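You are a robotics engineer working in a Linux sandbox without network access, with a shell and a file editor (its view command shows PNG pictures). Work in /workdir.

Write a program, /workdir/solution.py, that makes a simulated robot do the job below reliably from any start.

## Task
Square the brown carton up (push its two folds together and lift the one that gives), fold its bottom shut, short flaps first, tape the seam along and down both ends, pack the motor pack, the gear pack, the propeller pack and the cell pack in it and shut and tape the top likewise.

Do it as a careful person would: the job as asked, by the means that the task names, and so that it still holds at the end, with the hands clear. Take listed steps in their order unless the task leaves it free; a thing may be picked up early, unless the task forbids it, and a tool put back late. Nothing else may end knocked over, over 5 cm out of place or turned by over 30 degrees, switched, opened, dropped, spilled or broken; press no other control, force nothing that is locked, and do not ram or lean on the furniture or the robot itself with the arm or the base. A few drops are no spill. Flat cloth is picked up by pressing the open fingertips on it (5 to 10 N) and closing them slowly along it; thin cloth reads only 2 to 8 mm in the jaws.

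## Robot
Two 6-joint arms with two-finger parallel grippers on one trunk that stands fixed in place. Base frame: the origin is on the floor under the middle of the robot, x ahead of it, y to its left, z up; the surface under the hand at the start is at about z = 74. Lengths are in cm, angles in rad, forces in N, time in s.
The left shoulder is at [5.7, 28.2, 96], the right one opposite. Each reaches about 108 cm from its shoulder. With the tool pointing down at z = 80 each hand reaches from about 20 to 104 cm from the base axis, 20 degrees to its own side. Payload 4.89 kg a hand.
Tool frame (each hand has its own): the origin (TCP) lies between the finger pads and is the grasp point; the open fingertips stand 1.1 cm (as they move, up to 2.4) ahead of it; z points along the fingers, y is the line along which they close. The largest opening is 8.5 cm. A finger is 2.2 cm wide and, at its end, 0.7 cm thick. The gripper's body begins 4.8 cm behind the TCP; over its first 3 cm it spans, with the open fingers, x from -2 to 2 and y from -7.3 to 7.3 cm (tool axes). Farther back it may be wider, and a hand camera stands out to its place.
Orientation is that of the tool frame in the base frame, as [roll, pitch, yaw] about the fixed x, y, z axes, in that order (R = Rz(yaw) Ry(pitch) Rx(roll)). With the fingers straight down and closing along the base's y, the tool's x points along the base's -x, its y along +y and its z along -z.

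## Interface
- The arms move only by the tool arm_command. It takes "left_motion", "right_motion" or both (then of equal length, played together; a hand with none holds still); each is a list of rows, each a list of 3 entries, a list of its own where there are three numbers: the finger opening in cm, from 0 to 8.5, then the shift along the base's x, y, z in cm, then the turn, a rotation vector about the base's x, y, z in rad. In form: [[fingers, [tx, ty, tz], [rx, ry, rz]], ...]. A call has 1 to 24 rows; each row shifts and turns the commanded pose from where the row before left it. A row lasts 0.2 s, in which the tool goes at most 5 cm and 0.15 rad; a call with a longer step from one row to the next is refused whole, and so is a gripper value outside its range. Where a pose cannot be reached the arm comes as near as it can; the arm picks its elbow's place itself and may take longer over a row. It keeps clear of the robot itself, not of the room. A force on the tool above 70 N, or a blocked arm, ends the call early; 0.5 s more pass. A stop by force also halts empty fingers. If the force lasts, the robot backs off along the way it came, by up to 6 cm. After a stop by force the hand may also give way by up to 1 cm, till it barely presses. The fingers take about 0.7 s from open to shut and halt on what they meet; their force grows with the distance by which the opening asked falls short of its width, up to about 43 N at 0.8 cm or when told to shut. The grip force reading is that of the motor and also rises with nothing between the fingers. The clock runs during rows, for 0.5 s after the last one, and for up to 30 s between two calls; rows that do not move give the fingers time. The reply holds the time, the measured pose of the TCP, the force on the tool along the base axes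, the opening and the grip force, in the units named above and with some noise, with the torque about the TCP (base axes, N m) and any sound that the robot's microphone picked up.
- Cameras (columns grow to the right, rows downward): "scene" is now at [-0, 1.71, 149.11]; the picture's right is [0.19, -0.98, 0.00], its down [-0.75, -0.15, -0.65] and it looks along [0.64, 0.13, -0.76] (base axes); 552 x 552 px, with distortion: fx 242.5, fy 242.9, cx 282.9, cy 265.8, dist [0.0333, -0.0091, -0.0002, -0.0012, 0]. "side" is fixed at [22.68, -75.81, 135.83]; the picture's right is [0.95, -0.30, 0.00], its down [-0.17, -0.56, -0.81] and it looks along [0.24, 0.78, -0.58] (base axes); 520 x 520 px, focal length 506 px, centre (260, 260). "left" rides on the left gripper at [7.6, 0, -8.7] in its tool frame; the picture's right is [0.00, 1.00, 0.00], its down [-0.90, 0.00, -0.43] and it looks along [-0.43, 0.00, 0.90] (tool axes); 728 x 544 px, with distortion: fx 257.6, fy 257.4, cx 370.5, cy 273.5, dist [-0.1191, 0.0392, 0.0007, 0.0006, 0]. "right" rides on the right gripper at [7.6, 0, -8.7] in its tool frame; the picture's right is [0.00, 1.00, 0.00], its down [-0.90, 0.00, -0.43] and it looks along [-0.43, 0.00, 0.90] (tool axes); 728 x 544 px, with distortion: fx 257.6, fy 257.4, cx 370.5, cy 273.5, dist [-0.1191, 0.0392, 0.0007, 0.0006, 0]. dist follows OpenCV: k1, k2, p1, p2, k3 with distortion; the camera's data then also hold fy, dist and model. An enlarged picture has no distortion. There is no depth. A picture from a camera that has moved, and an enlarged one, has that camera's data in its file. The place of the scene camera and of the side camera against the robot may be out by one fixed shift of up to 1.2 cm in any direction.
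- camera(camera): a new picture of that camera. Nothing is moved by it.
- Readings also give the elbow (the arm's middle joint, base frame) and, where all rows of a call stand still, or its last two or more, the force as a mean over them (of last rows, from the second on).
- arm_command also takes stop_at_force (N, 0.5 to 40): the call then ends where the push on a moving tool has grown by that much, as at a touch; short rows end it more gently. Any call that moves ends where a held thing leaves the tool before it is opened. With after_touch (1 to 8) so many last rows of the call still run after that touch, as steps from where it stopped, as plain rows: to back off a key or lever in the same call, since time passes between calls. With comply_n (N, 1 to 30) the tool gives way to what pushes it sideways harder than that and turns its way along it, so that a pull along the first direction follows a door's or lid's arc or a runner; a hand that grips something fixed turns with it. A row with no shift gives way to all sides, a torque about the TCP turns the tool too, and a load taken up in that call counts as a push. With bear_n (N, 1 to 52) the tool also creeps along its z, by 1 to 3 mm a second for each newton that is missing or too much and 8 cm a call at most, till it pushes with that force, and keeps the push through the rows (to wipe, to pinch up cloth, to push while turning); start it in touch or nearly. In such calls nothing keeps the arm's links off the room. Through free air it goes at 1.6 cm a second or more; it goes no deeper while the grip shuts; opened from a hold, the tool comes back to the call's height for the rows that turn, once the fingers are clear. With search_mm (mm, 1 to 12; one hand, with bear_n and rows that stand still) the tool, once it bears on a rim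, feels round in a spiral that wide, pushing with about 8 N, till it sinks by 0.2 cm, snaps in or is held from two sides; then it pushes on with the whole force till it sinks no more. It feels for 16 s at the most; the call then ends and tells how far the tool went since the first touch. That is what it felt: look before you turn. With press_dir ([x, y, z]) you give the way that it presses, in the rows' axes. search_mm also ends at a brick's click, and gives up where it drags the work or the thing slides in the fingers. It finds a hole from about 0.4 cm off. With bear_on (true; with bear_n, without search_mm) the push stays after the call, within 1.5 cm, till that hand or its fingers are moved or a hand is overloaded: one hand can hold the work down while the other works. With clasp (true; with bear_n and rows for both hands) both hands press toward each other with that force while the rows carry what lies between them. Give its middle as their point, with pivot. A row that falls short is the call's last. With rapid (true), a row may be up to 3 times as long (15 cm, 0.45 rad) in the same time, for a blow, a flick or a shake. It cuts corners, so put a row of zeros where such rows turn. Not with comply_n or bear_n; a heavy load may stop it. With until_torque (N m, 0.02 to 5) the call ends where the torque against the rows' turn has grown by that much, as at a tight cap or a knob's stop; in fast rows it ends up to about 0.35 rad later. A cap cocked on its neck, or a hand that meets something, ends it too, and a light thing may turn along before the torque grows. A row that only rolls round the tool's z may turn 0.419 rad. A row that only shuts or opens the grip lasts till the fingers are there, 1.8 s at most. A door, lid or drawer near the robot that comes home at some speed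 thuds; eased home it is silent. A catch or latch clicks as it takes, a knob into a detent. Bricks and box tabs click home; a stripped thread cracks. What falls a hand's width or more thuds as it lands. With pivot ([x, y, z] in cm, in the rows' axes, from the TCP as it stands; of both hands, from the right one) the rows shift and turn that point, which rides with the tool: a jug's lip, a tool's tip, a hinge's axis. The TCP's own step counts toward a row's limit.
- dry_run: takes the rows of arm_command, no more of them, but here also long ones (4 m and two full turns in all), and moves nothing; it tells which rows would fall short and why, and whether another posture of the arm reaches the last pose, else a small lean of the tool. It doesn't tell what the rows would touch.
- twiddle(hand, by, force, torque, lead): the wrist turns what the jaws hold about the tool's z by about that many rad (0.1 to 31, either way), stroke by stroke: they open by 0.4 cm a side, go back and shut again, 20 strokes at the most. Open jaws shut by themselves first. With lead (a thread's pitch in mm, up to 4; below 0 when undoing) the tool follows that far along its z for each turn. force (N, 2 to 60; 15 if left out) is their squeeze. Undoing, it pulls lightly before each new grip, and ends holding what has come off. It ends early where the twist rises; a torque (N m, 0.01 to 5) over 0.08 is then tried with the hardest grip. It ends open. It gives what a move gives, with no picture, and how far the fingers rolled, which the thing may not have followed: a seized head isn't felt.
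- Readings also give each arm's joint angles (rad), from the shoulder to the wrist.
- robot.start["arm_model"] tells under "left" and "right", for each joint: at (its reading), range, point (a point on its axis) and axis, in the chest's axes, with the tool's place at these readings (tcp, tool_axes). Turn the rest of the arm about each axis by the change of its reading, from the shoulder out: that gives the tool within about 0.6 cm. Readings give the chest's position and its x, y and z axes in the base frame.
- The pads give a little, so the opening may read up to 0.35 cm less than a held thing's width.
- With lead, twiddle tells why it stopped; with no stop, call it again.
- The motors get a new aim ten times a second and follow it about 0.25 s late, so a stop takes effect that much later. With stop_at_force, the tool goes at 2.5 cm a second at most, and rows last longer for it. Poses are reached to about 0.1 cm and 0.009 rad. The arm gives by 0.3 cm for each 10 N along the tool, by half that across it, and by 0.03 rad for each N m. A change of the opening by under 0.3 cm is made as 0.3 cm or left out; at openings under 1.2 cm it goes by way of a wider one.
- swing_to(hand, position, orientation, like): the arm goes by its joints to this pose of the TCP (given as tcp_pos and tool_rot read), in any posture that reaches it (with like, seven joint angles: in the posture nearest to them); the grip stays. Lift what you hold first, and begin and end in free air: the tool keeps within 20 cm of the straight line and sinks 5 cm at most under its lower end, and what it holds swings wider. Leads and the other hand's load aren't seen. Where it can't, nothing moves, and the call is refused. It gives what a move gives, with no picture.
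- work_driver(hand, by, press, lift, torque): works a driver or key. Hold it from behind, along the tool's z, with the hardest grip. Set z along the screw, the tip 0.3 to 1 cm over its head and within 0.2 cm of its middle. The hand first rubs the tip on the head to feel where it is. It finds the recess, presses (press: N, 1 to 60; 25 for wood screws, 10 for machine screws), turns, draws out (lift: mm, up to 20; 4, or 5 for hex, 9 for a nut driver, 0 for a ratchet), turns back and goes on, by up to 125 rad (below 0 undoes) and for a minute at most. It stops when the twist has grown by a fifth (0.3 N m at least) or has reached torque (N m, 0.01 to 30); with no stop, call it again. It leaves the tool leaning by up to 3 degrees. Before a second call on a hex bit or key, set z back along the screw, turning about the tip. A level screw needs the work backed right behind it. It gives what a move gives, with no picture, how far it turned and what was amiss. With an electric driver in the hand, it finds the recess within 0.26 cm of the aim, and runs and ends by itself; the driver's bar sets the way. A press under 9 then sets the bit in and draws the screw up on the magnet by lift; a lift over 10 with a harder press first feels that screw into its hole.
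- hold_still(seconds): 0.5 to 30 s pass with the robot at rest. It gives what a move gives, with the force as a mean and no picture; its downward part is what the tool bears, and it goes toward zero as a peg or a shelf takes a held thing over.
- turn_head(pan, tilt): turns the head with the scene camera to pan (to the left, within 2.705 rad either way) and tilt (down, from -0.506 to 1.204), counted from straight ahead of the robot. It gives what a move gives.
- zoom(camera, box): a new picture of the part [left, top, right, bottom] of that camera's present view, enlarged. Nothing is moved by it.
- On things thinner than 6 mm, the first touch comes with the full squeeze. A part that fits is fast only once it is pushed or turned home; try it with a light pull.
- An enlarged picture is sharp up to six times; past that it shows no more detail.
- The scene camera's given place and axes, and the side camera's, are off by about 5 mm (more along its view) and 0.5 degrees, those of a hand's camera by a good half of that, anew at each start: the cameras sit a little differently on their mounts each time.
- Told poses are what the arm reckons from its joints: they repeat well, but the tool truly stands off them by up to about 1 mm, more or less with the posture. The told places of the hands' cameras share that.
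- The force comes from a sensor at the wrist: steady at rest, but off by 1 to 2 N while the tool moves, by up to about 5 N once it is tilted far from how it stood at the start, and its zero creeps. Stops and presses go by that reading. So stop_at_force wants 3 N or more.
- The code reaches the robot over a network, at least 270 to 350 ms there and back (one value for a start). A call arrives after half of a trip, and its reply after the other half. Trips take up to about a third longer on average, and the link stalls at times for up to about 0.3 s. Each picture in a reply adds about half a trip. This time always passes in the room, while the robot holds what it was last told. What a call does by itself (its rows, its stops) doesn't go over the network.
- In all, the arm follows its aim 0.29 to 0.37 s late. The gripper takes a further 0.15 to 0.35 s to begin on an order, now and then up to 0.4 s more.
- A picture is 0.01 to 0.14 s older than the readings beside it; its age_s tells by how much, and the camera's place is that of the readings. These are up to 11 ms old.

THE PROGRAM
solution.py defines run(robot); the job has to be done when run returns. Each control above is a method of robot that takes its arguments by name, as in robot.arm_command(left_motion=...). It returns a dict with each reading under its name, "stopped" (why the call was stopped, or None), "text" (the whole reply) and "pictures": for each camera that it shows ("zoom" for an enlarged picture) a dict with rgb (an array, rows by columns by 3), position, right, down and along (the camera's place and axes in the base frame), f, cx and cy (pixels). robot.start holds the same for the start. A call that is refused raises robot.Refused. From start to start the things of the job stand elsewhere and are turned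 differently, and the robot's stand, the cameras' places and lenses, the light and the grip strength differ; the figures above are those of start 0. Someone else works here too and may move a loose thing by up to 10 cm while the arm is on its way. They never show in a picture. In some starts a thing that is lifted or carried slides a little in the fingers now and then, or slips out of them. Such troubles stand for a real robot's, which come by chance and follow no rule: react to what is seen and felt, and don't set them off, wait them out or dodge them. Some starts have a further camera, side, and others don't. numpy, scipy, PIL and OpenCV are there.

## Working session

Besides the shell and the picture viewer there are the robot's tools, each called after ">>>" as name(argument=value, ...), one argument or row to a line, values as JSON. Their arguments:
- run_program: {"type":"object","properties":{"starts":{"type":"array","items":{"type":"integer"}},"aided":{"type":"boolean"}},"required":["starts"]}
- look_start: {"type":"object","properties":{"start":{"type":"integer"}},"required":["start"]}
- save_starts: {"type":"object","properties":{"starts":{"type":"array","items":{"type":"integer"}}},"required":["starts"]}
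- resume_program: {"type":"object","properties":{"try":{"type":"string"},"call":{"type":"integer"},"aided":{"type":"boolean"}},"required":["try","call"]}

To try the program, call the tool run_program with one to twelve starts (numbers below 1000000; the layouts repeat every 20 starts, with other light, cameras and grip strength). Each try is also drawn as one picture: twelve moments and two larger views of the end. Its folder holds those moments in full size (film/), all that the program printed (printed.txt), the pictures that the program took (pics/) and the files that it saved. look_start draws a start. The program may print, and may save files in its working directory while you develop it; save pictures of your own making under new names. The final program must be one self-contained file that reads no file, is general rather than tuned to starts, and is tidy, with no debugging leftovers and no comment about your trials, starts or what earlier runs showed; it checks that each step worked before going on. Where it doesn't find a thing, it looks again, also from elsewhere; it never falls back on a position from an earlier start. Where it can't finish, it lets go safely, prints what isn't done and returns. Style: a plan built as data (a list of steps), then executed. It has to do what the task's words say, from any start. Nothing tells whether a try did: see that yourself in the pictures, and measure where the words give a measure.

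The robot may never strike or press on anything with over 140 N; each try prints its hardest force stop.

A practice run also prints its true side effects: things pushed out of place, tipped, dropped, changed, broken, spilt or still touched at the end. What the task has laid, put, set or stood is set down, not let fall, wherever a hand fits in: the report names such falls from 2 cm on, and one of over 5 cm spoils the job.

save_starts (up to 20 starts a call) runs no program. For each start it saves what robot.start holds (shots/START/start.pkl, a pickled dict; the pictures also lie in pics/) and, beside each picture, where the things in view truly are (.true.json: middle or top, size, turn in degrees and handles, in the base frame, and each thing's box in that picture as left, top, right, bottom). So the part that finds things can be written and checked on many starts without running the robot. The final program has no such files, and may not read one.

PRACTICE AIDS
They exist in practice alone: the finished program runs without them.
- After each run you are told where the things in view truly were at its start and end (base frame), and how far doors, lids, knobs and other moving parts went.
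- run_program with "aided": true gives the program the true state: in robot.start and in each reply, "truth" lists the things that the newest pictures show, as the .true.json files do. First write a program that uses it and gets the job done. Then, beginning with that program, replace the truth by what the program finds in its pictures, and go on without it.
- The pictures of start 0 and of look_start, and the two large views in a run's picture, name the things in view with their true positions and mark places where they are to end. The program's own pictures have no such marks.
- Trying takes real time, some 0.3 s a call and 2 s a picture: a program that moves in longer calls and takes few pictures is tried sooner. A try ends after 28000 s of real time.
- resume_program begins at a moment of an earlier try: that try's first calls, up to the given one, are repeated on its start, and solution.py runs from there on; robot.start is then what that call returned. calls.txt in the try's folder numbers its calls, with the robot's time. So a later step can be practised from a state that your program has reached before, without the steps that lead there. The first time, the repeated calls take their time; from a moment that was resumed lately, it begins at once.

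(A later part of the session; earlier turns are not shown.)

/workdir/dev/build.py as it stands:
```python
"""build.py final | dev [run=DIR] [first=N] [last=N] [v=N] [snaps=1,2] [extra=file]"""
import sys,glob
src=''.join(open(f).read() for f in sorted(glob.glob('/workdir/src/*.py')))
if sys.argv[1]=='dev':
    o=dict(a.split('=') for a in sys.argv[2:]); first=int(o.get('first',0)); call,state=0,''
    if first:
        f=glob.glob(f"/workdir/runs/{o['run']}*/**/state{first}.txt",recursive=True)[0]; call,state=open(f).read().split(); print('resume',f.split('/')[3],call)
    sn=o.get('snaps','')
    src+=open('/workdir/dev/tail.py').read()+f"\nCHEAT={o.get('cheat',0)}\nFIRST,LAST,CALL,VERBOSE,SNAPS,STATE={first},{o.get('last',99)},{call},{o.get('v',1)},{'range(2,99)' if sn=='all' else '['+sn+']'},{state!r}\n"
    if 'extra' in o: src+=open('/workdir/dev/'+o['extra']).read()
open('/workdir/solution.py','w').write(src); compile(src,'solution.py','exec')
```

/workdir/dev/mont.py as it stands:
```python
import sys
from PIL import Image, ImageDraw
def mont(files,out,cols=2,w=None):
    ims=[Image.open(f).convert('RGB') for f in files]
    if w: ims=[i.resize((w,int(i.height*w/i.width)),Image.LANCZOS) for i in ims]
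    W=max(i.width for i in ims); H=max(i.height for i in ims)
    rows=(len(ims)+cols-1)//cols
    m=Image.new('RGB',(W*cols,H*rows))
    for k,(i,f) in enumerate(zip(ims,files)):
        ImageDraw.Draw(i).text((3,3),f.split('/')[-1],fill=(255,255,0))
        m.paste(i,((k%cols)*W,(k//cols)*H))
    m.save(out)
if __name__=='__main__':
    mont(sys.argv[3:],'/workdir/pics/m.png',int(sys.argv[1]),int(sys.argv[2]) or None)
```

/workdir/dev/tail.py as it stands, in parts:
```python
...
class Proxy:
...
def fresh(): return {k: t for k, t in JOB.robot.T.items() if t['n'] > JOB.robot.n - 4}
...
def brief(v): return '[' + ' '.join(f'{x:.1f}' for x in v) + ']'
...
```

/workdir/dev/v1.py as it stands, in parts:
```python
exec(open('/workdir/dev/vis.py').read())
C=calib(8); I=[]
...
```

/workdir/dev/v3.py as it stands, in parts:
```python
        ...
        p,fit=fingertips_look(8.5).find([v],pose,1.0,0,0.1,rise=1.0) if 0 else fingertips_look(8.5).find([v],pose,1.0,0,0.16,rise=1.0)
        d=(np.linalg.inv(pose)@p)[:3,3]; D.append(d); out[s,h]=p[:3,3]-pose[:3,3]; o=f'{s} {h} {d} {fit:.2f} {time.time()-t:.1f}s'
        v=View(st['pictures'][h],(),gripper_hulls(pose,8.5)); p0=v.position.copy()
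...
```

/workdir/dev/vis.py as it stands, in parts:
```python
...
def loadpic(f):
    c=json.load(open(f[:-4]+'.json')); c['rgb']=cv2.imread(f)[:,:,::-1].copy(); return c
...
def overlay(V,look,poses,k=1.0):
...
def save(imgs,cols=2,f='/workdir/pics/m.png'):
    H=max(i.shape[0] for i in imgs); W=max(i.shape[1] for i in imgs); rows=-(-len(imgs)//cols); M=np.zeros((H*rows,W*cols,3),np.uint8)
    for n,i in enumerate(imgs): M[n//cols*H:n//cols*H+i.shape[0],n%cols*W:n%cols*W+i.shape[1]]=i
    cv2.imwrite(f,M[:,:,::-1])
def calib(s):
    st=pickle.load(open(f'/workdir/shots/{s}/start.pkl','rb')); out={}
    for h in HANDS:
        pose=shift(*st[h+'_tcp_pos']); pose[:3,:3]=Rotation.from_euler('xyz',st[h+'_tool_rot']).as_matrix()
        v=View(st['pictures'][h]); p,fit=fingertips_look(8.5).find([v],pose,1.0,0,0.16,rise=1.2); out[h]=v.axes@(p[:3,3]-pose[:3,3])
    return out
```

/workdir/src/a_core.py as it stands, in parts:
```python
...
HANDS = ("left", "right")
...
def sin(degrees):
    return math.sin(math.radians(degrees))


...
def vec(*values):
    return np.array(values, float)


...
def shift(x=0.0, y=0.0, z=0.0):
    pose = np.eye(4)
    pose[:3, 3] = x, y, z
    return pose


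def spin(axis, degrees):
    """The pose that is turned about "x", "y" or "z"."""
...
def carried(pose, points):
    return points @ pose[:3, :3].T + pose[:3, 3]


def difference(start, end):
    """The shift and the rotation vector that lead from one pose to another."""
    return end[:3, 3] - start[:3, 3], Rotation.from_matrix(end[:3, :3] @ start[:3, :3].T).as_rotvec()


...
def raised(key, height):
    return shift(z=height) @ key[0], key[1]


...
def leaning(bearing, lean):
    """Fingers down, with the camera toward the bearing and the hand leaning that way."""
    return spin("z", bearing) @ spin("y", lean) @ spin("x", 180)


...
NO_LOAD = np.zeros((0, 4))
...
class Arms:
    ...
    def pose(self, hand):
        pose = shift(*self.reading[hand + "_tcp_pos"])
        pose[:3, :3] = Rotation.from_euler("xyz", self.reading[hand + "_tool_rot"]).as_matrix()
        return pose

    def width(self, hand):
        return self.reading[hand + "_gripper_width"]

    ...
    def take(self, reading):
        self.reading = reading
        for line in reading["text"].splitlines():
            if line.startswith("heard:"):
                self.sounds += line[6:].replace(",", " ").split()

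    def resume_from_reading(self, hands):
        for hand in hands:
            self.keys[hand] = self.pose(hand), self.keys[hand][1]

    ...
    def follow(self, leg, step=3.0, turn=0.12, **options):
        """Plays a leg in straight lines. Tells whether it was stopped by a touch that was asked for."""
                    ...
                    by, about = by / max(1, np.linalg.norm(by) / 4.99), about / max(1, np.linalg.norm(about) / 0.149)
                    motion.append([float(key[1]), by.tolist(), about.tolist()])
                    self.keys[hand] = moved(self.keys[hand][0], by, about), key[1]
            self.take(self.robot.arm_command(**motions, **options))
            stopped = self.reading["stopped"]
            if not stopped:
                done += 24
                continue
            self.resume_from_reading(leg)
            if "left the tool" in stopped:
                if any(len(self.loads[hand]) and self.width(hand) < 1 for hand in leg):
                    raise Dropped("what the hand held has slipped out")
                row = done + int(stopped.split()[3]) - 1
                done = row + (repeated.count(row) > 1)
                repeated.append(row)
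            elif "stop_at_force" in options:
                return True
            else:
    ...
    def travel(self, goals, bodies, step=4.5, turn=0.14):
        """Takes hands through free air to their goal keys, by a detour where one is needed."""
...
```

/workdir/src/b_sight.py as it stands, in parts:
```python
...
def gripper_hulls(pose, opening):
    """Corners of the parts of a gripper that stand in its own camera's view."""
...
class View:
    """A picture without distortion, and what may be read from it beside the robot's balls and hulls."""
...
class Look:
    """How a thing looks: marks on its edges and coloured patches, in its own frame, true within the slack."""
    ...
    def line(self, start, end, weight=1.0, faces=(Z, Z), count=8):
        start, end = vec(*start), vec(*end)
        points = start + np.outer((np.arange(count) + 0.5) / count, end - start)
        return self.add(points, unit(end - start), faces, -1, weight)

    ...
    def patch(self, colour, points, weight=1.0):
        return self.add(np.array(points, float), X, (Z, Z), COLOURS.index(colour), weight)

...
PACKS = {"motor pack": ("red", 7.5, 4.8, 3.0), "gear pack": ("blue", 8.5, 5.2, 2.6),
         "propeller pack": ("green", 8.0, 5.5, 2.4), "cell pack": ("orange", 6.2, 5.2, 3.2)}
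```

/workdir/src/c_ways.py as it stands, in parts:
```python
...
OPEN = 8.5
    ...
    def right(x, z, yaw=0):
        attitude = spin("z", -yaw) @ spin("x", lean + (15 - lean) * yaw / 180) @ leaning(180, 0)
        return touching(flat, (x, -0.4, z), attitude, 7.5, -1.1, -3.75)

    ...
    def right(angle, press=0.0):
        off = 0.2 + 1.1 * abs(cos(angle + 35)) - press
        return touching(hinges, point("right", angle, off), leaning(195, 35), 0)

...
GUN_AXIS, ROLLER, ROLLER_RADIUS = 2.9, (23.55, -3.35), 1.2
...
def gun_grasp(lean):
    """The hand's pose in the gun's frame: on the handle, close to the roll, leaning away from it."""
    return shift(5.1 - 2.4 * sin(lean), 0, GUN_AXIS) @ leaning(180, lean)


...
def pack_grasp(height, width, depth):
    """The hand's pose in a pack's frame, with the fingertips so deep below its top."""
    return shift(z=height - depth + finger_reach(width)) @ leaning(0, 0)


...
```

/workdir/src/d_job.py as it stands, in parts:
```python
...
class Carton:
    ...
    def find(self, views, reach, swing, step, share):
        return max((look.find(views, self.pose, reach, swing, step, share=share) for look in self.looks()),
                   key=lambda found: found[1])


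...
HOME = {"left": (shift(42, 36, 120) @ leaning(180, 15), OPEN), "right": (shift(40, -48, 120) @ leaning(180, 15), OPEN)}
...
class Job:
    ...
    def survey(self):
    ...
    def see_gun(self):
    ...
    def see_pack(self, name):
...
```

View /workdir/pics/m.png

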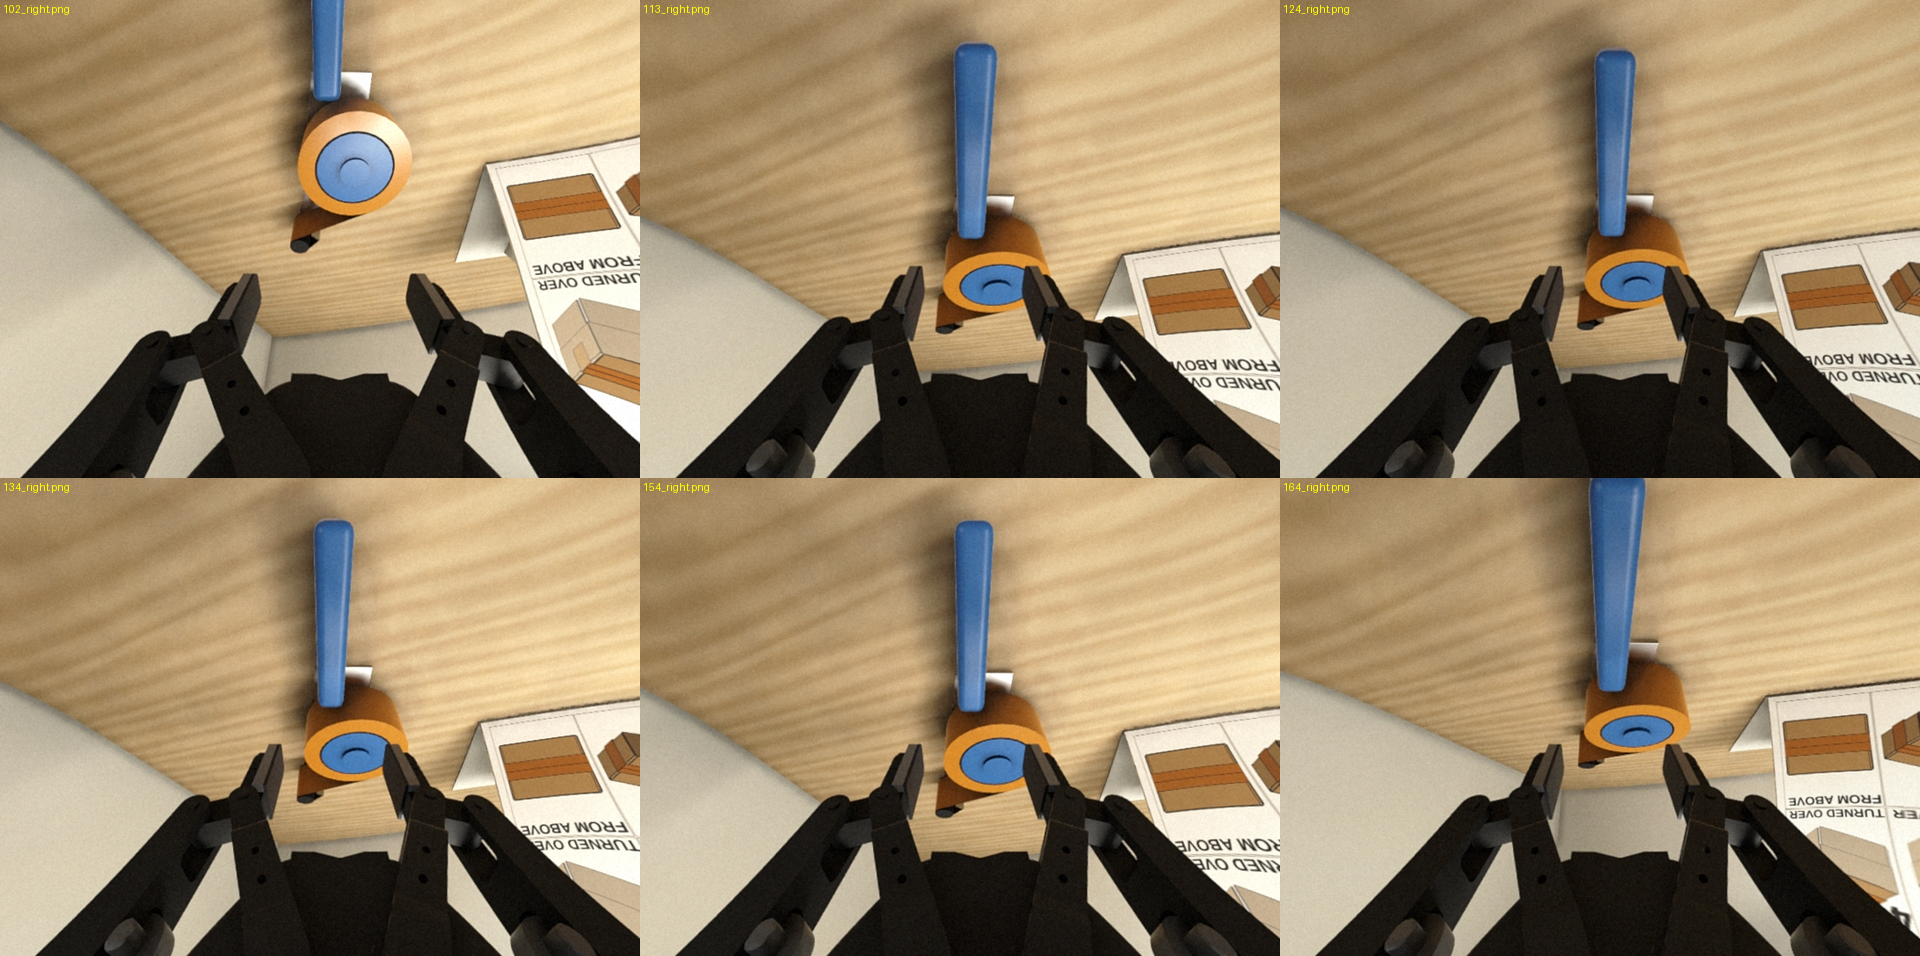

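```bash
cd /workdir; python3 dev/mont.py 3 640 $(ls runs/043*/pics/*right.png | awk 'NR==3||NR==5||NR==7||NR==11||NR==13||NR==15')
```

```text
(no output)
```

View /workdir/pics/m.png

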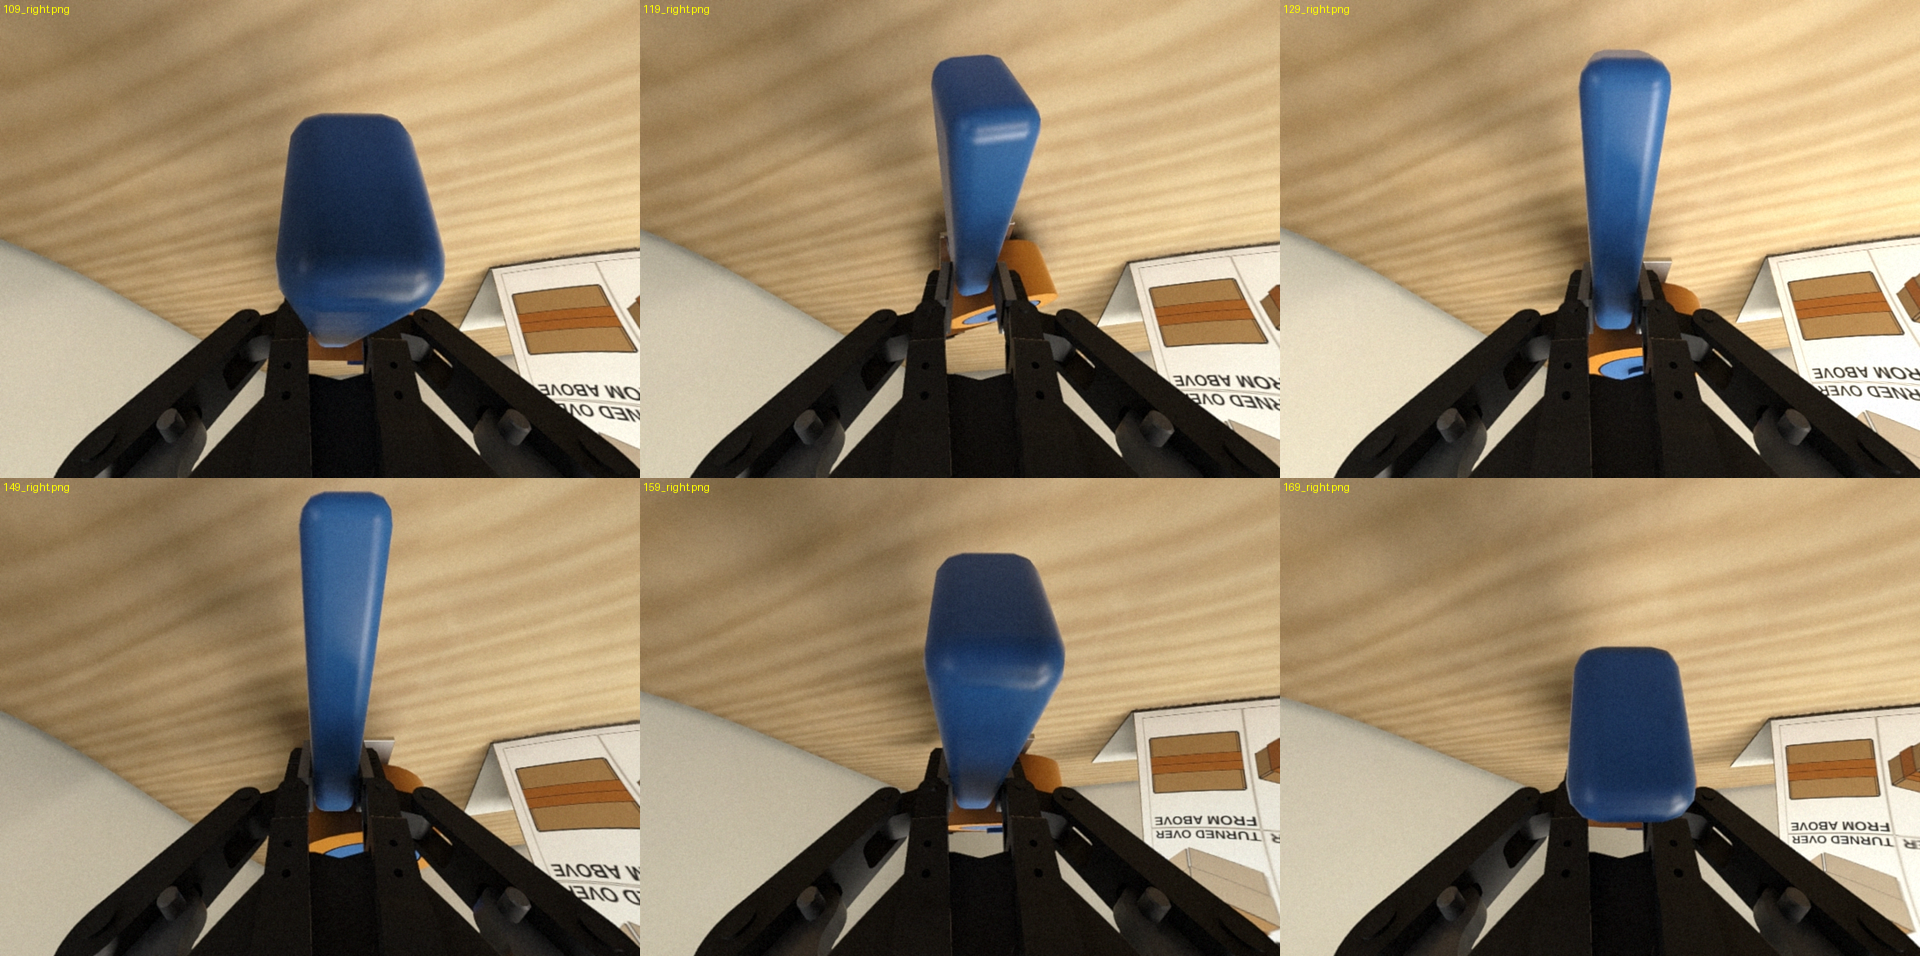

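```bash
cd /workdir; cat > dev/v5.py <<'E'
exec(open('/workdir/dev/vis.py').read())
C=calib(8)
def handle_look(rear=-5.9):
    look = Look(0.03)
    for side in (1.08, -1.08):
        look.line((rear + 0.6, 4.0, side), (4.5, 4.0, side), 2, (Y, Y), 12).line((rear + 0.35, 1.9, side), (rear + 0.35, 3.9, side), 1, (-X, -X))
    for x, height, face in ((rear + 0.12, 1.6, -X), (rear + 0.12, 4.2, Y), (6.95, 4.25, Y)):
        look.line((x, height, -0.6), (x, height, 0.6), 0.7, (face, face), 4)
    return look.patch("blue", [(x, y, 0) for x in (rear + 0.3, -3, 0, 3, 6) for y in (1.9, 4.2)], 1)
files=sorted(glob.glob('runs/043*/pics/*right.png'))[2::2]
cases=[((20,4.3,0),(9.88,1.77,0.85,4.44)),((20,4.3,0.6),(9.23,-1.28,0.34,1.75)),((20,4.3,1.2),(9.48,2.87,0.14,2.88)),((15,3.5,0),(9.46,2.92,.12,2.89)),((15,5,0.8),(9.43,2.92,.09,2.92)),((35,4,0.5),(9.52,2.9,.18,2.87)),((35,3,0),(9.67,2.38,.32,3.44))]
for rear in (-5.9,-5.6,-5.3):
  I=[]
  for f,((lean,x,dz),tr) in zip(files,cases):
    pic=loadpic(f); v=View(pic); 
    R=np.array([pic[k] for k in ('right','down','along')]); Rt=np.array([[0,1,0],[-.9026,0,-.4305],[-.4305,0,.9026]]); tool=np.eye(4); tool[:3,:3]=R.T@Rt; tool[:3,3]=v.position-tool[:3,:3]@vec(7.6,0,-8.7)
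    v=View(pic,(),gripper_hulls(tool,2.2)); v.position-=C['right']@v.axes
    grasp=shift(x,0,GUN_AXIS+dz)@leaning(180,lean); G=tool@np.linalg.inv(grasp); L=handle_look(rear); t=time.time()
    p,fit=L.find([v],G@spin('x',90),3,25,0.4,share=0.3); g=np.linalg.inv(G)@p@spin('x',-90)
    print(rear,f'{fit:.2f} {time.time()-t:.1f}s',carried(g,vec(9.45,1.7,2.9))[[0,2]],carried(g,vec(0.1,0,2.9))[[0,2]],tr)
    I+=overlay([v],L,[p])
  if rear==-5.6: save([i[:440,120:620] for i in I],4)
E
python3 dev/v5.py
```

```text
-5.9 0.48 0.3s [9.45 0.37] [0.79 3.9 ] (9.88, 1.77, 0.85, 4.44)
-5.9 0.31 0.3s [ 9.23 -0.38] [0.28 2.3 ] (9.23, -1.28, 0.34, 1.75)
-5.9 0.48 0.3s [9.43 1.26] [0.18 2.65] (9.48, 2.87, 0.14, 2.88)
-5.9 0.53 0.2s [9.43 2.72] [0.08 2.8 ] (9.46, 2.92, 0.12, 2.89)
-5.9 0.38 0.2s [9.4  0.99] [0.18 2.54] (9.43, 2.92, 0.09, 2.92)
-5.9 0.41 0.3s [9.7 3.2] [0.35 3.2 ] (9.52, 2.9, 0.18, 2.87)
-5.9 0.54 0.3s [9.66 6.14] [0.47 4.42] (9.67, 2.38, 0.32, 3.44)
-5.6 0.48 0.3s [9.2  0.47] [0.54 4.  ] (9.88, 1.77, 0.85, 4.44)
-5.6 0.29 0.3s [ 9.03 -0.19] [-0.    2.23] (9.23, -1.28, 0.34, 1.75)
-5.6 0.46 0.2s [9.17 2.44] [-0.17  2.7 ] (9.48, 2.87, 0.14, 2.88)
-5.6 0.54 0.3s [9.13 2.81] [-0.22  2.9 ] (9.46, 2.92, 0.12, 2.89)
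-5.6 0.42 0.2s [9.08 1.22] [-0.16  2.65] (9.43, 2.92, 0.09, 2.92)
-5.6 0.42 0.3s [9.42 3.29] [0.07 3.2 ] (9.52, 2.9, 0.18, 2.87)
-5.6 0.54 0.3s [9.42 5.45] [0.16 4.19] (9.67, 2.38, 0.32, 3.44)
-5.3 0.41 0.3s [9.51 2.61] [0.38 4.66] (9.88, 1.77, 0.85, 4.44)
-5.3 0.29 0.3s [ 8.68 -0.23] [-0.29  2.4 ] (9.23, -1.28, 0.34, 1.75)
-5.3 0.48 0.2s [8.86 1.74] [-0.43  2.77] (9.48, 2.87, 0.14, 2.88)
-5.3 0.53 0.3s [8.83 2.81] [-0.52  2.9 ] (9.46, 2.92, 0.12, 2.89)
-5.3 0.42 0.3s [8.87 1.38] [-0.37  2.75] (9.43, 2.92, 0.09, 2.92)
-5.3 0.42 0.3s [9.07 3.34] [-0.28  3.25] (9.52, 2.9, 0.18, 2.87)
-5.3 0.53 0.3s [9.14 5.72] [-0.08  4.18] (9.67, 2.38, 0.32, 3.44)
```

View /workdir/pics/m.png

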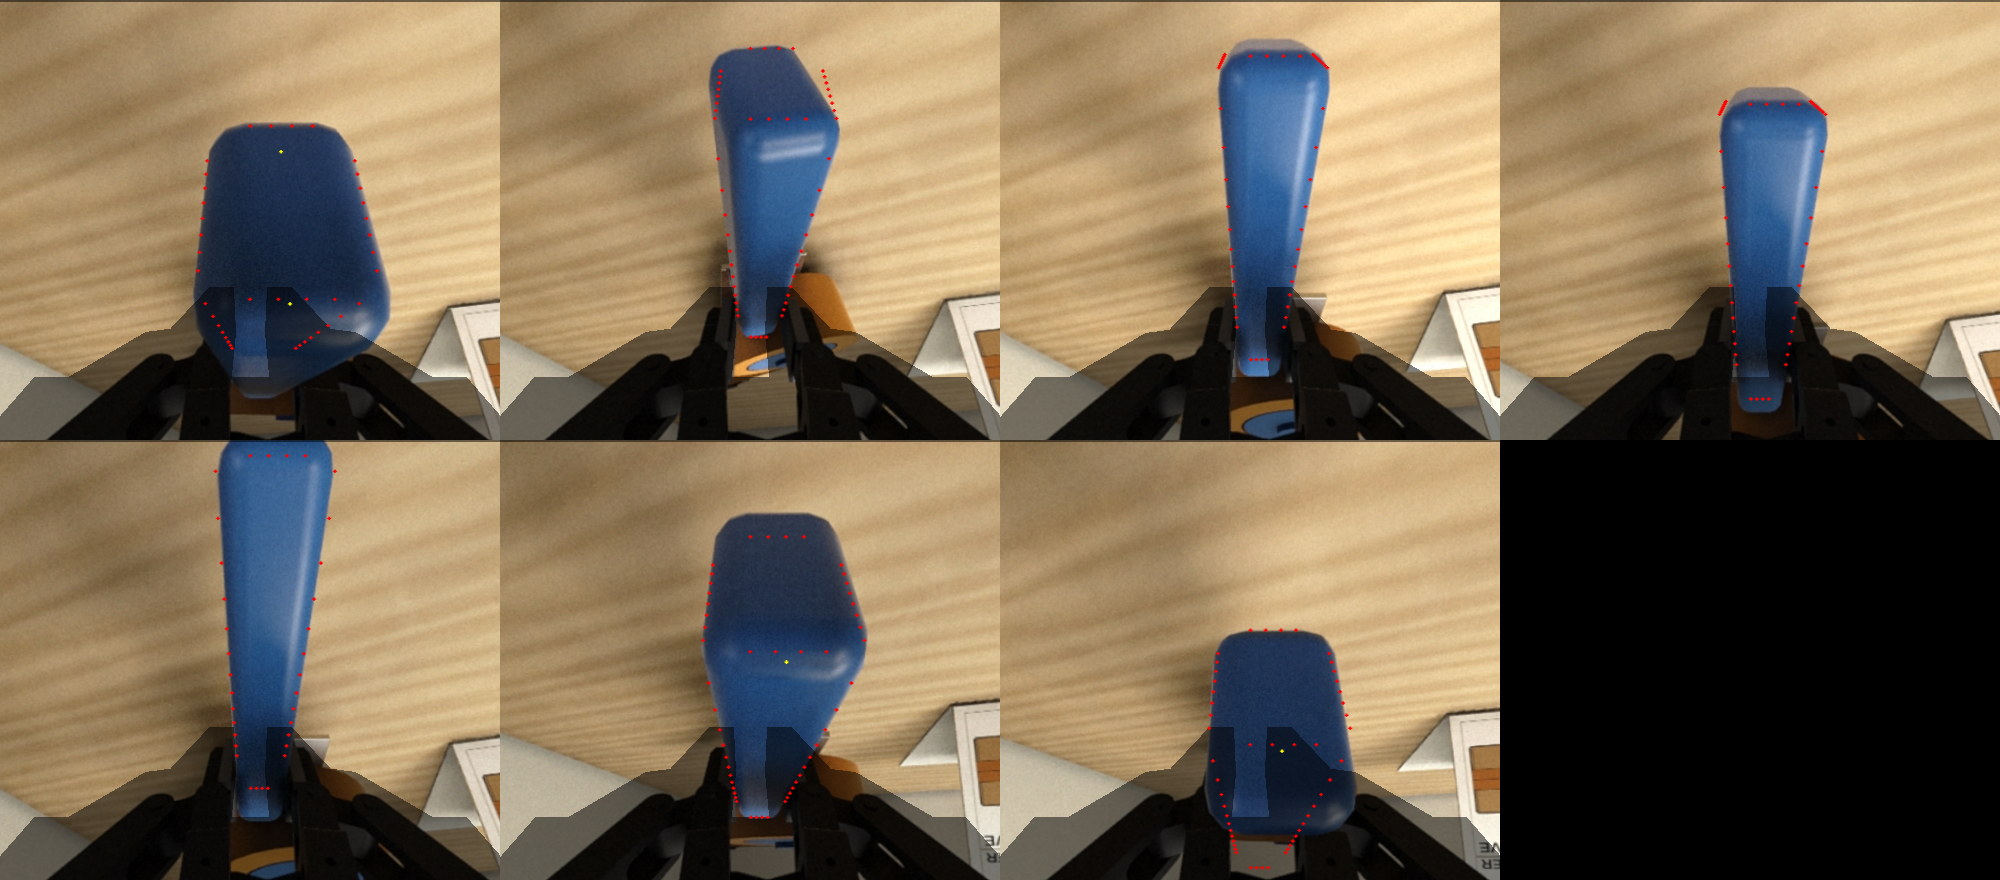

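```bash
cd /workdir; python3 - <<'E'
p='src/c_ways.py'; s=open(p).read()
s=s.replace("return shift(5.1 - 2.4 * sin(lean), 0, GUN_AXIS) @ leaning(180, lean)","return shift(5.3 - 2.4 * sin(lean), 0, GUN_AXIS + 0.5) @ leaning(180, lean)")
open(p,'w').write(s)
p='src/a_core.py'; s=open(p).read()
s=s.replace('''            self.resume_from_reading(leg)
            if "left the tool"''','''            self.resume_from_reading(HANDS)
            if "left the tool"''')
open(p,'w').write(s)
E
cat > dev/x4.py <<'E'
def run(robot):
    global JOB
    JOB = job = Job(Proxy(robot, 0)); arms = job.arms; R = job.robot
    job.survey(); job.gun_lean = 20
    name = 'gear pack'; _, length, width, height = PACKS[name]; pg = pack_grasp(height, width, 1.5); gg = gun_grasp(20)
    def rel(hand, nm, grasp):
        R.camera(camera=hand); t = fresh().get(nm); g = arms.pose(hand) @ np.linalg.inv(grasp)
        return (carried(np.linalg.inv(g), np.array(t['centre'], float)), t.get('tilt', 0)) if t else (np.zeros(3), 99)
    for cycle in range(3):
        try:
            arms.loads = {h: NO_LOAD for h in HANDS}
            if name not in job.things: job.see_pack(name)
            def keys():
                ks = [(job.things[name] @ shift(z=0.4) @ spin("z", turn) @ pg, width + 2.4) for turn in (0, 180)]
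                return {'left': min(ks, key=lambda k: np.linalg.norm(difference(k[0], HOME['left'][0])[1])), 'right': (job.things['gun'] @ gg, 6.0)}
            for _ in range(3):
                K = keys(); job.travel({'left': raised(K['left'], 12), 'right': (job.things["gun"] @ shift(7, 0, 16) @ gg, OPEN)})
                if max(job.see_gun(), job.see_pack(name)) < 2: break
            K = keys(); arms.follow({h: [raised(K[h], 5), K[h]] for h in HANDS})
            K = {'left': (K['left'][0], width - 0.4), 'right': (K['right'][0], 0.0)}; arms.follow({h: [K[h]] for h in HANDS}); t0 = R.clock
            print('cycle', cycle, f'{t0:.0f}s widths', arms.width('left'), arms.width('right'), 'grip', arms.reading['left_gripper_force'], arms.reading['right_gripper_force'])
            def report(tag):
                (a, ta), (b, tb) = rel('left', name, pg), rel('right', 'blue tape gun', gg)
                print(f'   {tag} +{R.clock - t0:.0f}s pack {brief(a - (0, 0, height / 2))} {ta} w{arms.width("left")} gun {brief(b - (9.45, 1.7, 2.9))} {tb} w{arms.width("right")}')
                return min(arms.width(h) - K[h][1] for h in HANDS) < 0.12
            def at(dx, dz): return {h: [(shift(dx, 0, dz) @ K[h][0], K[h][1])] for h in HANDS}
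            arms.follow(at(0, 8), 2); lost = report('lift')
            if not lost: arms.take(R.hold_still(seconds=15)); lost = report('hold')
            if not lost:
                arms.follow({h: [k for dx, dz in ((-7, 8), (0, 14), (0, 8)) * 4 for k in at(dx, dz)[h]] for h in HANDS}, 3.5); lost = report('move')
            arms.follow(at(0, 2), 2); arms.follow(at(0, 0), 0.5, stop_at_force=8)
            arms.follow({'left': [(arms.keys['left'][0], width + 2)], 'right': [(arms.keys['right'][0], 6)]}); arms.follow({h: [raised(arms.keys[h], 9)] for h in HANDS})
        except Failure as f:
            print('FAILED', f); break
E
python3 dev/build.py dev v=1 extra=x4.py
```

```text
(no output)
```

>>> run_program(
  starts=[0,1,3,4,5,6,7,8],
  aided=true,
)

```text
start 0: the program ran to its end; ended at 29 s after 12 calls; force stops 0; side effects: none; picture: runs/045_start0/film.png
truly, at the start (base frame, cm): brown carton middle [42.0, -12.7, 74.2], turned -119.0 degrees; motor pack middle [53.4, 13.5, 75.9], turned 118.0 degrees; brown carton inside top [38.5, -10.8, 81.8], turned -119.0 degrees; gear pack middle [61.4, 17.7, 75.7], turned 118.0 degrees; propeller pack middle [47.8, 24.1, 75.6], turned 118.0 degrees; cell pack middle [55.8, 28.3, 76.0], turned 118.0 degrees; brown carton front top flap middle [49.3, -16.7, 74.2], turned to 0.0 degrees (shut 90.0, open 0.0); brown carton left top flap middle [50.4, -13.9, 74.8], turned to 0.0 degrees (shut 90.0, open 0.0); brown carton back top flap middle [42.1, -29.9, 75.1], turned to 0.0 degrees (shut 90.0, open 0.0); brown carton left wall middle [43.4, -10.1, 74.8], turned to 2.0 degrees (shut 90.0, open 0.0); brown carton right top flap middle [40.3, -32.3, 74.4], turned to -0.0 degrees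 (shut 90.0, open 0.0); carton leaflet middle [76.3, -17.8, 87.3], turned -92.0 degrees; brown carton back wall middle [34.7, -25.8, 75.1], turned to 178.0 degrees (shut 90.0, open 0.0); brown carton right wall middle [33.3, -28.4, 74.4], turned to 2.0 degrees (shut 90.0, open 0.0); packing tray middle [54.6, 20.9, 74.7], turned 28.0 degrees; brown carton left bottom flap middle [36.5, -6.2, 74.8], turned to 0.0 degrees (shut 90.0, open 0.0)
truly, at the end (base frame, cm): brown carton middle [42.0, -12.7, 74.2], turned -119.0 degrees; motor pack middle [53.4, 13.5, 75.9], turned 118.0 degrees; brown carton inside top [38.5, -10.8, 81.8], turned -119.0 degrees; gear pack middle [61.4, 17.7, 75.7], turned 118.0 degrees; propeller pack middle [47.8, 24.1, 75.6], turned 118.0 degrees; cell pack middle [55.8, 28.3, 76.0], turned 118.0 degrees; blue tape gun middle [44.4, -49.2, 76.9], turned -9.0 degrees; packing tray middle [54.6, 20.9, 74.7], turned 28.0 degrees; brown carton right top flap middle [40.3, -32.3, 74.4], turned to -0.0 degrees (shut 90.0, open 0.0); brown carton back top flap middle [42.1, -29.9, 75.1], turned to 0.0 degrees (shut 90.0, open 0.0); brown carton right wall middle [33.3, -28.4, 74.4], turned to 2.0 degrees (shut 90.0, open 0.0); brown carton back wall middle [34.7, -25.8, 75.1], turned to 178.0 degrees (shut 90.0, open 0.0); brown carton right bottom flap middle [26.3, -24.6, 74.4], turned to -0.0 degrees (shut 90.0, open 0.0); brown carton back bottom flap middle [27.4, -21.7, 75.1], turned to 0.0 degrees (shut 90.0, open 0.0); brown carton left wall middle [43.4, -10.1, 74.8], turned to 2.0 degrees (shut 90.0, open 0.0); brown carton left top flap middle [50.4, -13.9, 74.8], turned to 0.0 degrees (shut 90.0, open 0.0)
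truly, parts that move: brown carton front top flap turns from 90 (shut) to 0 (open) degrees: 0 at the start, 0 to 0 on the way, 0 at the end; brown carton left top flap turns from 90 (shut) to 0 (open) degrees: 0 at the start, 0 to 0 on the way, 0 at the end; brown carton back top flap turns from 90 (shut) to 0 (open) degrees: 0 at the start, 0 to 0 on the way, 0 at the end; brown carton left wall turns from 90 (shut) to 0 (open) degrees: 2 at the start, 2 to 2 on the way, 2 at the end; brown carton right top flap turns from 90 (shut) to 0 (open) degrees: -0 at the start, -0 to -0 on the way, -0 at the end; brown carton back wall turns from 90 (shut) to 0 (open) degrees: 178 at the start, 178 to 178 on the way, 178 at the end; brown carton right wall turns from 90 (shut) to 0 (open) degrees: 2 at the start, 2 to 2 on the way, 2 at the end; brown carton left bottom flap turns from 90 (shut) to 0 (open) degrees: 0 at the start, 0 to 0 on the way, 0 at the end
  calibrate [-0.   -0.12  0.04] 0.76
  calibrate [-0.04  0.    0.28] 0.58
  8 see_pack gear pack [61.2 17.5 -62.2] fit 0.39 err [-0.0 0.3 0.2]
  10 see_gun  [34.6 -49.3 -9.2] fit 0.47 err [0.3 -0.0 0.2]
  11 see_pack gear pack [61.2 17.6 -62.2] fit 0.44 err [0.1 0.2 0.2]
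FAILED the left hand fell short of its way

start 1: the program ran to its end; ended at 173 s after 71 calls; force stops 0; side effects: none; picture: runs/045_start1/film.png
truly, at the start (base frame, cm): brown carton middle [46.0, 1.7, 74.2], turned -75.0 degrees; motor pack middle [46.2, 23.9, 75.9], turned 111.0 degrees; brown carton inside top [42.2, 0.7, 81.8], turned -75.0 degrees; gear pack middle [54.6, 27.1, 75.7], turned 111.0 degrees; propeller pack middle [41.9, 35.1, 75.6], turned 111.0 degrees; cell pack middle [50.3, 38.3, 76.0], turned 111.0 degrees; brown carton back top flap middle [57.9, -10.7, 75.1], turned to 0.0 degrees (shut 90.0, open 0.0); brown carton back wall middle [49.8, -12.8, 75.1], turned to 178.0 degrees (shut 90.0, open 0.0); carton leaflet middle [82.0, -6.5, 87.3], turned -73.0 degrees; brown carton back bottom flap middle [41.7, -14.9, 75.1], turned to 0.0 degrees (shut 90.0, open 0.0); brown carton front top flap middle [54.1, 3.8, 74.2], turned to 0.0 degrees (shut 90.0, open 0.0); brown carton left top flap middle [53.0, 6.6, 74.8], turned to 0.0 degrees (shut 90.0, open 0.0); brown carton left wall middle [45.3, 4.6, 74.8], turned to 2.0 degrees (shut 90.0, open 0.0); brown carton front bottom flap middle [37.9, -0.4, 74.2], turned to 0.0 degrees (shut 90.0, open 0.0); brown carton left bottom flap middle [37.5, 2.6, 74.8], turned to 0.0 degrees (shut 90.0, open 0.0); packing tray middle [48.3, 31.1, 74.7], turned 21.0 degrees
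truly, at the end (base frame, cm): brown carton middle [46.0, 1.7, 74.2], turned -75.0 degrees; motor pack middle [46.2, 23.9, 75.9], turned 111.0 degrees; brown carton inside top [42.2, 0.7, 81.8], turned -75.0 degrees; gear pack middle [54.0, 26.9, 75.7], turned 110.0 degrees; propeller pack middle [41.9, 35.1, 75.6], turned 111.0 degrees; cell pack middle [50.3, 38.3, 76.0], turned 111.0 degrees; blue tape gun middle [52.9, -48.3, 76.9], turned 15.0 degrees; packing tray middle [48.3, 31.1, 74.7], turned 21.0 degrees; brown carton left top flap middle [53.0, 6.6, 74.8], turned to 0.0 degrees (shut 90.0, open 0.0); brown carton front top flap middle [54.1, 3.8, 74.2], turned to 0.0 degrees (shut 90.0, open 0.0); brown carton left wall middle [45.3, 4.6, 74.8], turned to 2.0 degrees (shut 90.0, open 0.0); brown carton left bottom flap middle [37.5, 2.6, 74.8], turned to 0.0 degrees (shut 90.0, open 0.0); brown carton front bottom flap middle [37.9, -0.4, 74.2], turned to 0.0 degrees (shut 90.0, open 0.0); brown carton right bottom flap middle [42.8, -17.7, 74.4], turned to -0.0 degrees (shut 90.0, open 0.0); brown carton right wall middle [50.6, -15.7, 74.4], turned to 2.0 degrees (shut 90.0, open 0.0); brown carton back bottom flap middle [41.7, -14.9, 75.1], turned to 0.0 degrees (shut 90.0, open 0.0)
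truly, parts that move: brown carton back top flap turns from 90 (shut) to 0 (open) degrees: 0 at the start, 0 to 0 on the way, 0 at the end; brown carton back wall turns from 90 (shut) to 0 (open) degrees: 178 at the start, 178 to 178 on the way, 178 at the end; brown carton back bottom flap turns from 90 (shut) to 0 (open) degrees: 0 at the start, 0 to 0 on the way, 0 at the end; brown carton front top flap turns from 90 (shut) to 0 (open) degrees: 0 at the start, 0 to 0 on the way, 0 at the end; brown carton left top flap turns from 90 (shut) to 0 (open) degrees: 0 at the start, 0 to 0 on the way, 0 at the end; brown carton left wall turns from 90 (shut) to 0 (open) degrees: 2 at the start, 2 to 2 on the way, 2 at the end; brown carton front bottom flap turns from 90 (shut) to 0 (open) degrees: 0 at the start, 0 to 0 on the way, 0 at the end; brown carton left bottom flap turns from 90 (shut) to 0 (open) degrees: 0 at the start, 0 to 0 on the way, 0 at the end
  calibrate [ 0.   -0.08 -0.04] 0.69
  calibrate [-0.04  0.08 -0.32] 0.73
  8 see_pack gear pack [54.6 27.1 -68.5] fit 0.29 err [-0.0 0.0 -0.5]
  10 see_gun  [43.9 -52.5 15.4] fit 0.33 err [0.4 0.2 -0.4]
  12 see_gun  [44.0 -52.3 14.8] fit 0.38 err [0.2 0.1 0.2]
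  13 see_pack gear pack [54.4 27.1 -68.5] fit 0.48 err [0.1 0.2 -0.5]
cycle 0 38s widths 5.12 2.2 grip 9.9 35.9
   lift +2s pack [-0.1 0.0 -0.0] 0 w5.12 gun [0.1 -0.0 0.1] 0 w2.2
   hold +19s pack [-0.1 0.0 -0.0] 0 w5.12 gun [0.1 0.0 0.0] 0 w2.2
   move +27s pack [-0.1 -0.0 -0.0] 0 w5.12 gun [0.2 -0.0 -0.1] 1 w2.2
  31 see_gun  [43.9 -52.5 15.3] fit 0.33 err [0.3 0.1 -0.3]
  33 see_gun  [43.9 -52.4 15.4] fit 0.38 err [0.2 0.1 -0.4]
  34 see_pack gear pack [54.2 27.0 -68.5] fit 0.48 err [0.1 0.2 0.5]
cycle 1 87s widths 5.12 2.2 grip 10.7 36.1
   lift +2s pack [-0.0 -0.0 -0.1] 0 w5.12 gun [0.1 -0.0 0.1] 0 w2.2
   hold +19s pack [-0.0 0.0 -0.1] 0 w5.12 gun [0.1 0.0 0.0] 0 w2.2
   move +27s pack [0.0 -0.0 -0.1] 0 w5.12 gun [0.3 -0.0 -0.5] 6 w2.2
  52 see_gun  [43.8 -52.6 15.1] fit 0.33 err [0.3 0.2 -0.1]
  54 see_gun  [43.8 -52.4 14.8] fit 0.38 err [0.2 -0.0 0.2]
  55 see_pack gear pack [53.9 26.9 -68.5] fit 0.49 err [-0.0 0.2 -0.5]
cycle 2 137s widths 5.12 2.2 grip 10.6 35.7
   lift +2s pack [-0.1 0.0 -0.0] 0 w5.12 gun [0.1 -0.0 -3.4] 17 w2.2
   hold +19s pack [-0.1 0.0 -0.0] 0 w5.12 gun [0.1 -0.0 -3.6] 17 w2.2
   move +28s pack [-0.0 -0.0 -0.0] 0 w5.12 gun [0.0 -0.1 -3.6] 17 w2.2
  69 169s run:gear pack r4 L[-0.6 0.2 -1.0]w5.12 R[-2.1 0.0 0.0]w2.20 STOP row 2 (right hand): the force on the tool changed

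start 3: the program ran to its end; ended at 170 s after 71 calls; force stops 0; side effects: none; picture: runs/045_start3/film.png
truly, at the start (base frame, cm): brown carton middle [50.4, -13.5, 74.2], turned -82.0 degrees; motor pack middle [58.8, 16.2, 75.9], turned -164.0 degrees; brown carton inside top [46.5, -14.1, 81.8], turned -82.0 degrees; gear pack middle [56.3, 24.9, 75.7], turned -164.0 degrees; propeller pack middle [47.3, 12.9, 75.6], turned -164.0 degrees; cell pack middle [44.8, 21.6, 76.0], turned -164.0 degrees; brown carton back top flap middle [60.9, -27.1, 75.1], turned to 0.0 degrees (shut 90.0, open 0.0); brown carton right top flap middle [61.0, -30.2, 74.4], turned to -0.0 degrees (shut 90.0, open 0.0); brown carton back wall middle [52.6, -28.4, 75.1], turned to 178.0 degrees (shut 90.0, open 0.0); brown carton right wall middle [53.1, -31.4, 74.4], turned to 2.0 degrees (shut 90.0, open 0.0); brown carton front top flap middle [58.7, -12.3, 74.2], turned to 0.0 degrees (shut 90.0, open 0.0); brown carton left top flap middle [57.9, -9.4, 74.8], turned to 0.0 degrees (shut 90.0, open 0.0); brown carton back bottom flap middle [44.4, -29.6, 75.1], turned to 0.0 degrees (shut 90.0, open 0.0); brown carton left wall middle [50.0, -10.5, 74.8], turned to 2.0 degrees (shut 90.0, open 0.0); brown carton right bottom flap middle [45.2, -32.5, 74.4], turned to -0.0 degrees (shut 90.0, open 0.0); brown carton front bottom flap middle [42.2, -14.8, 74.2], turned to 0.0 degrees (shut 90.0, open 0.0)
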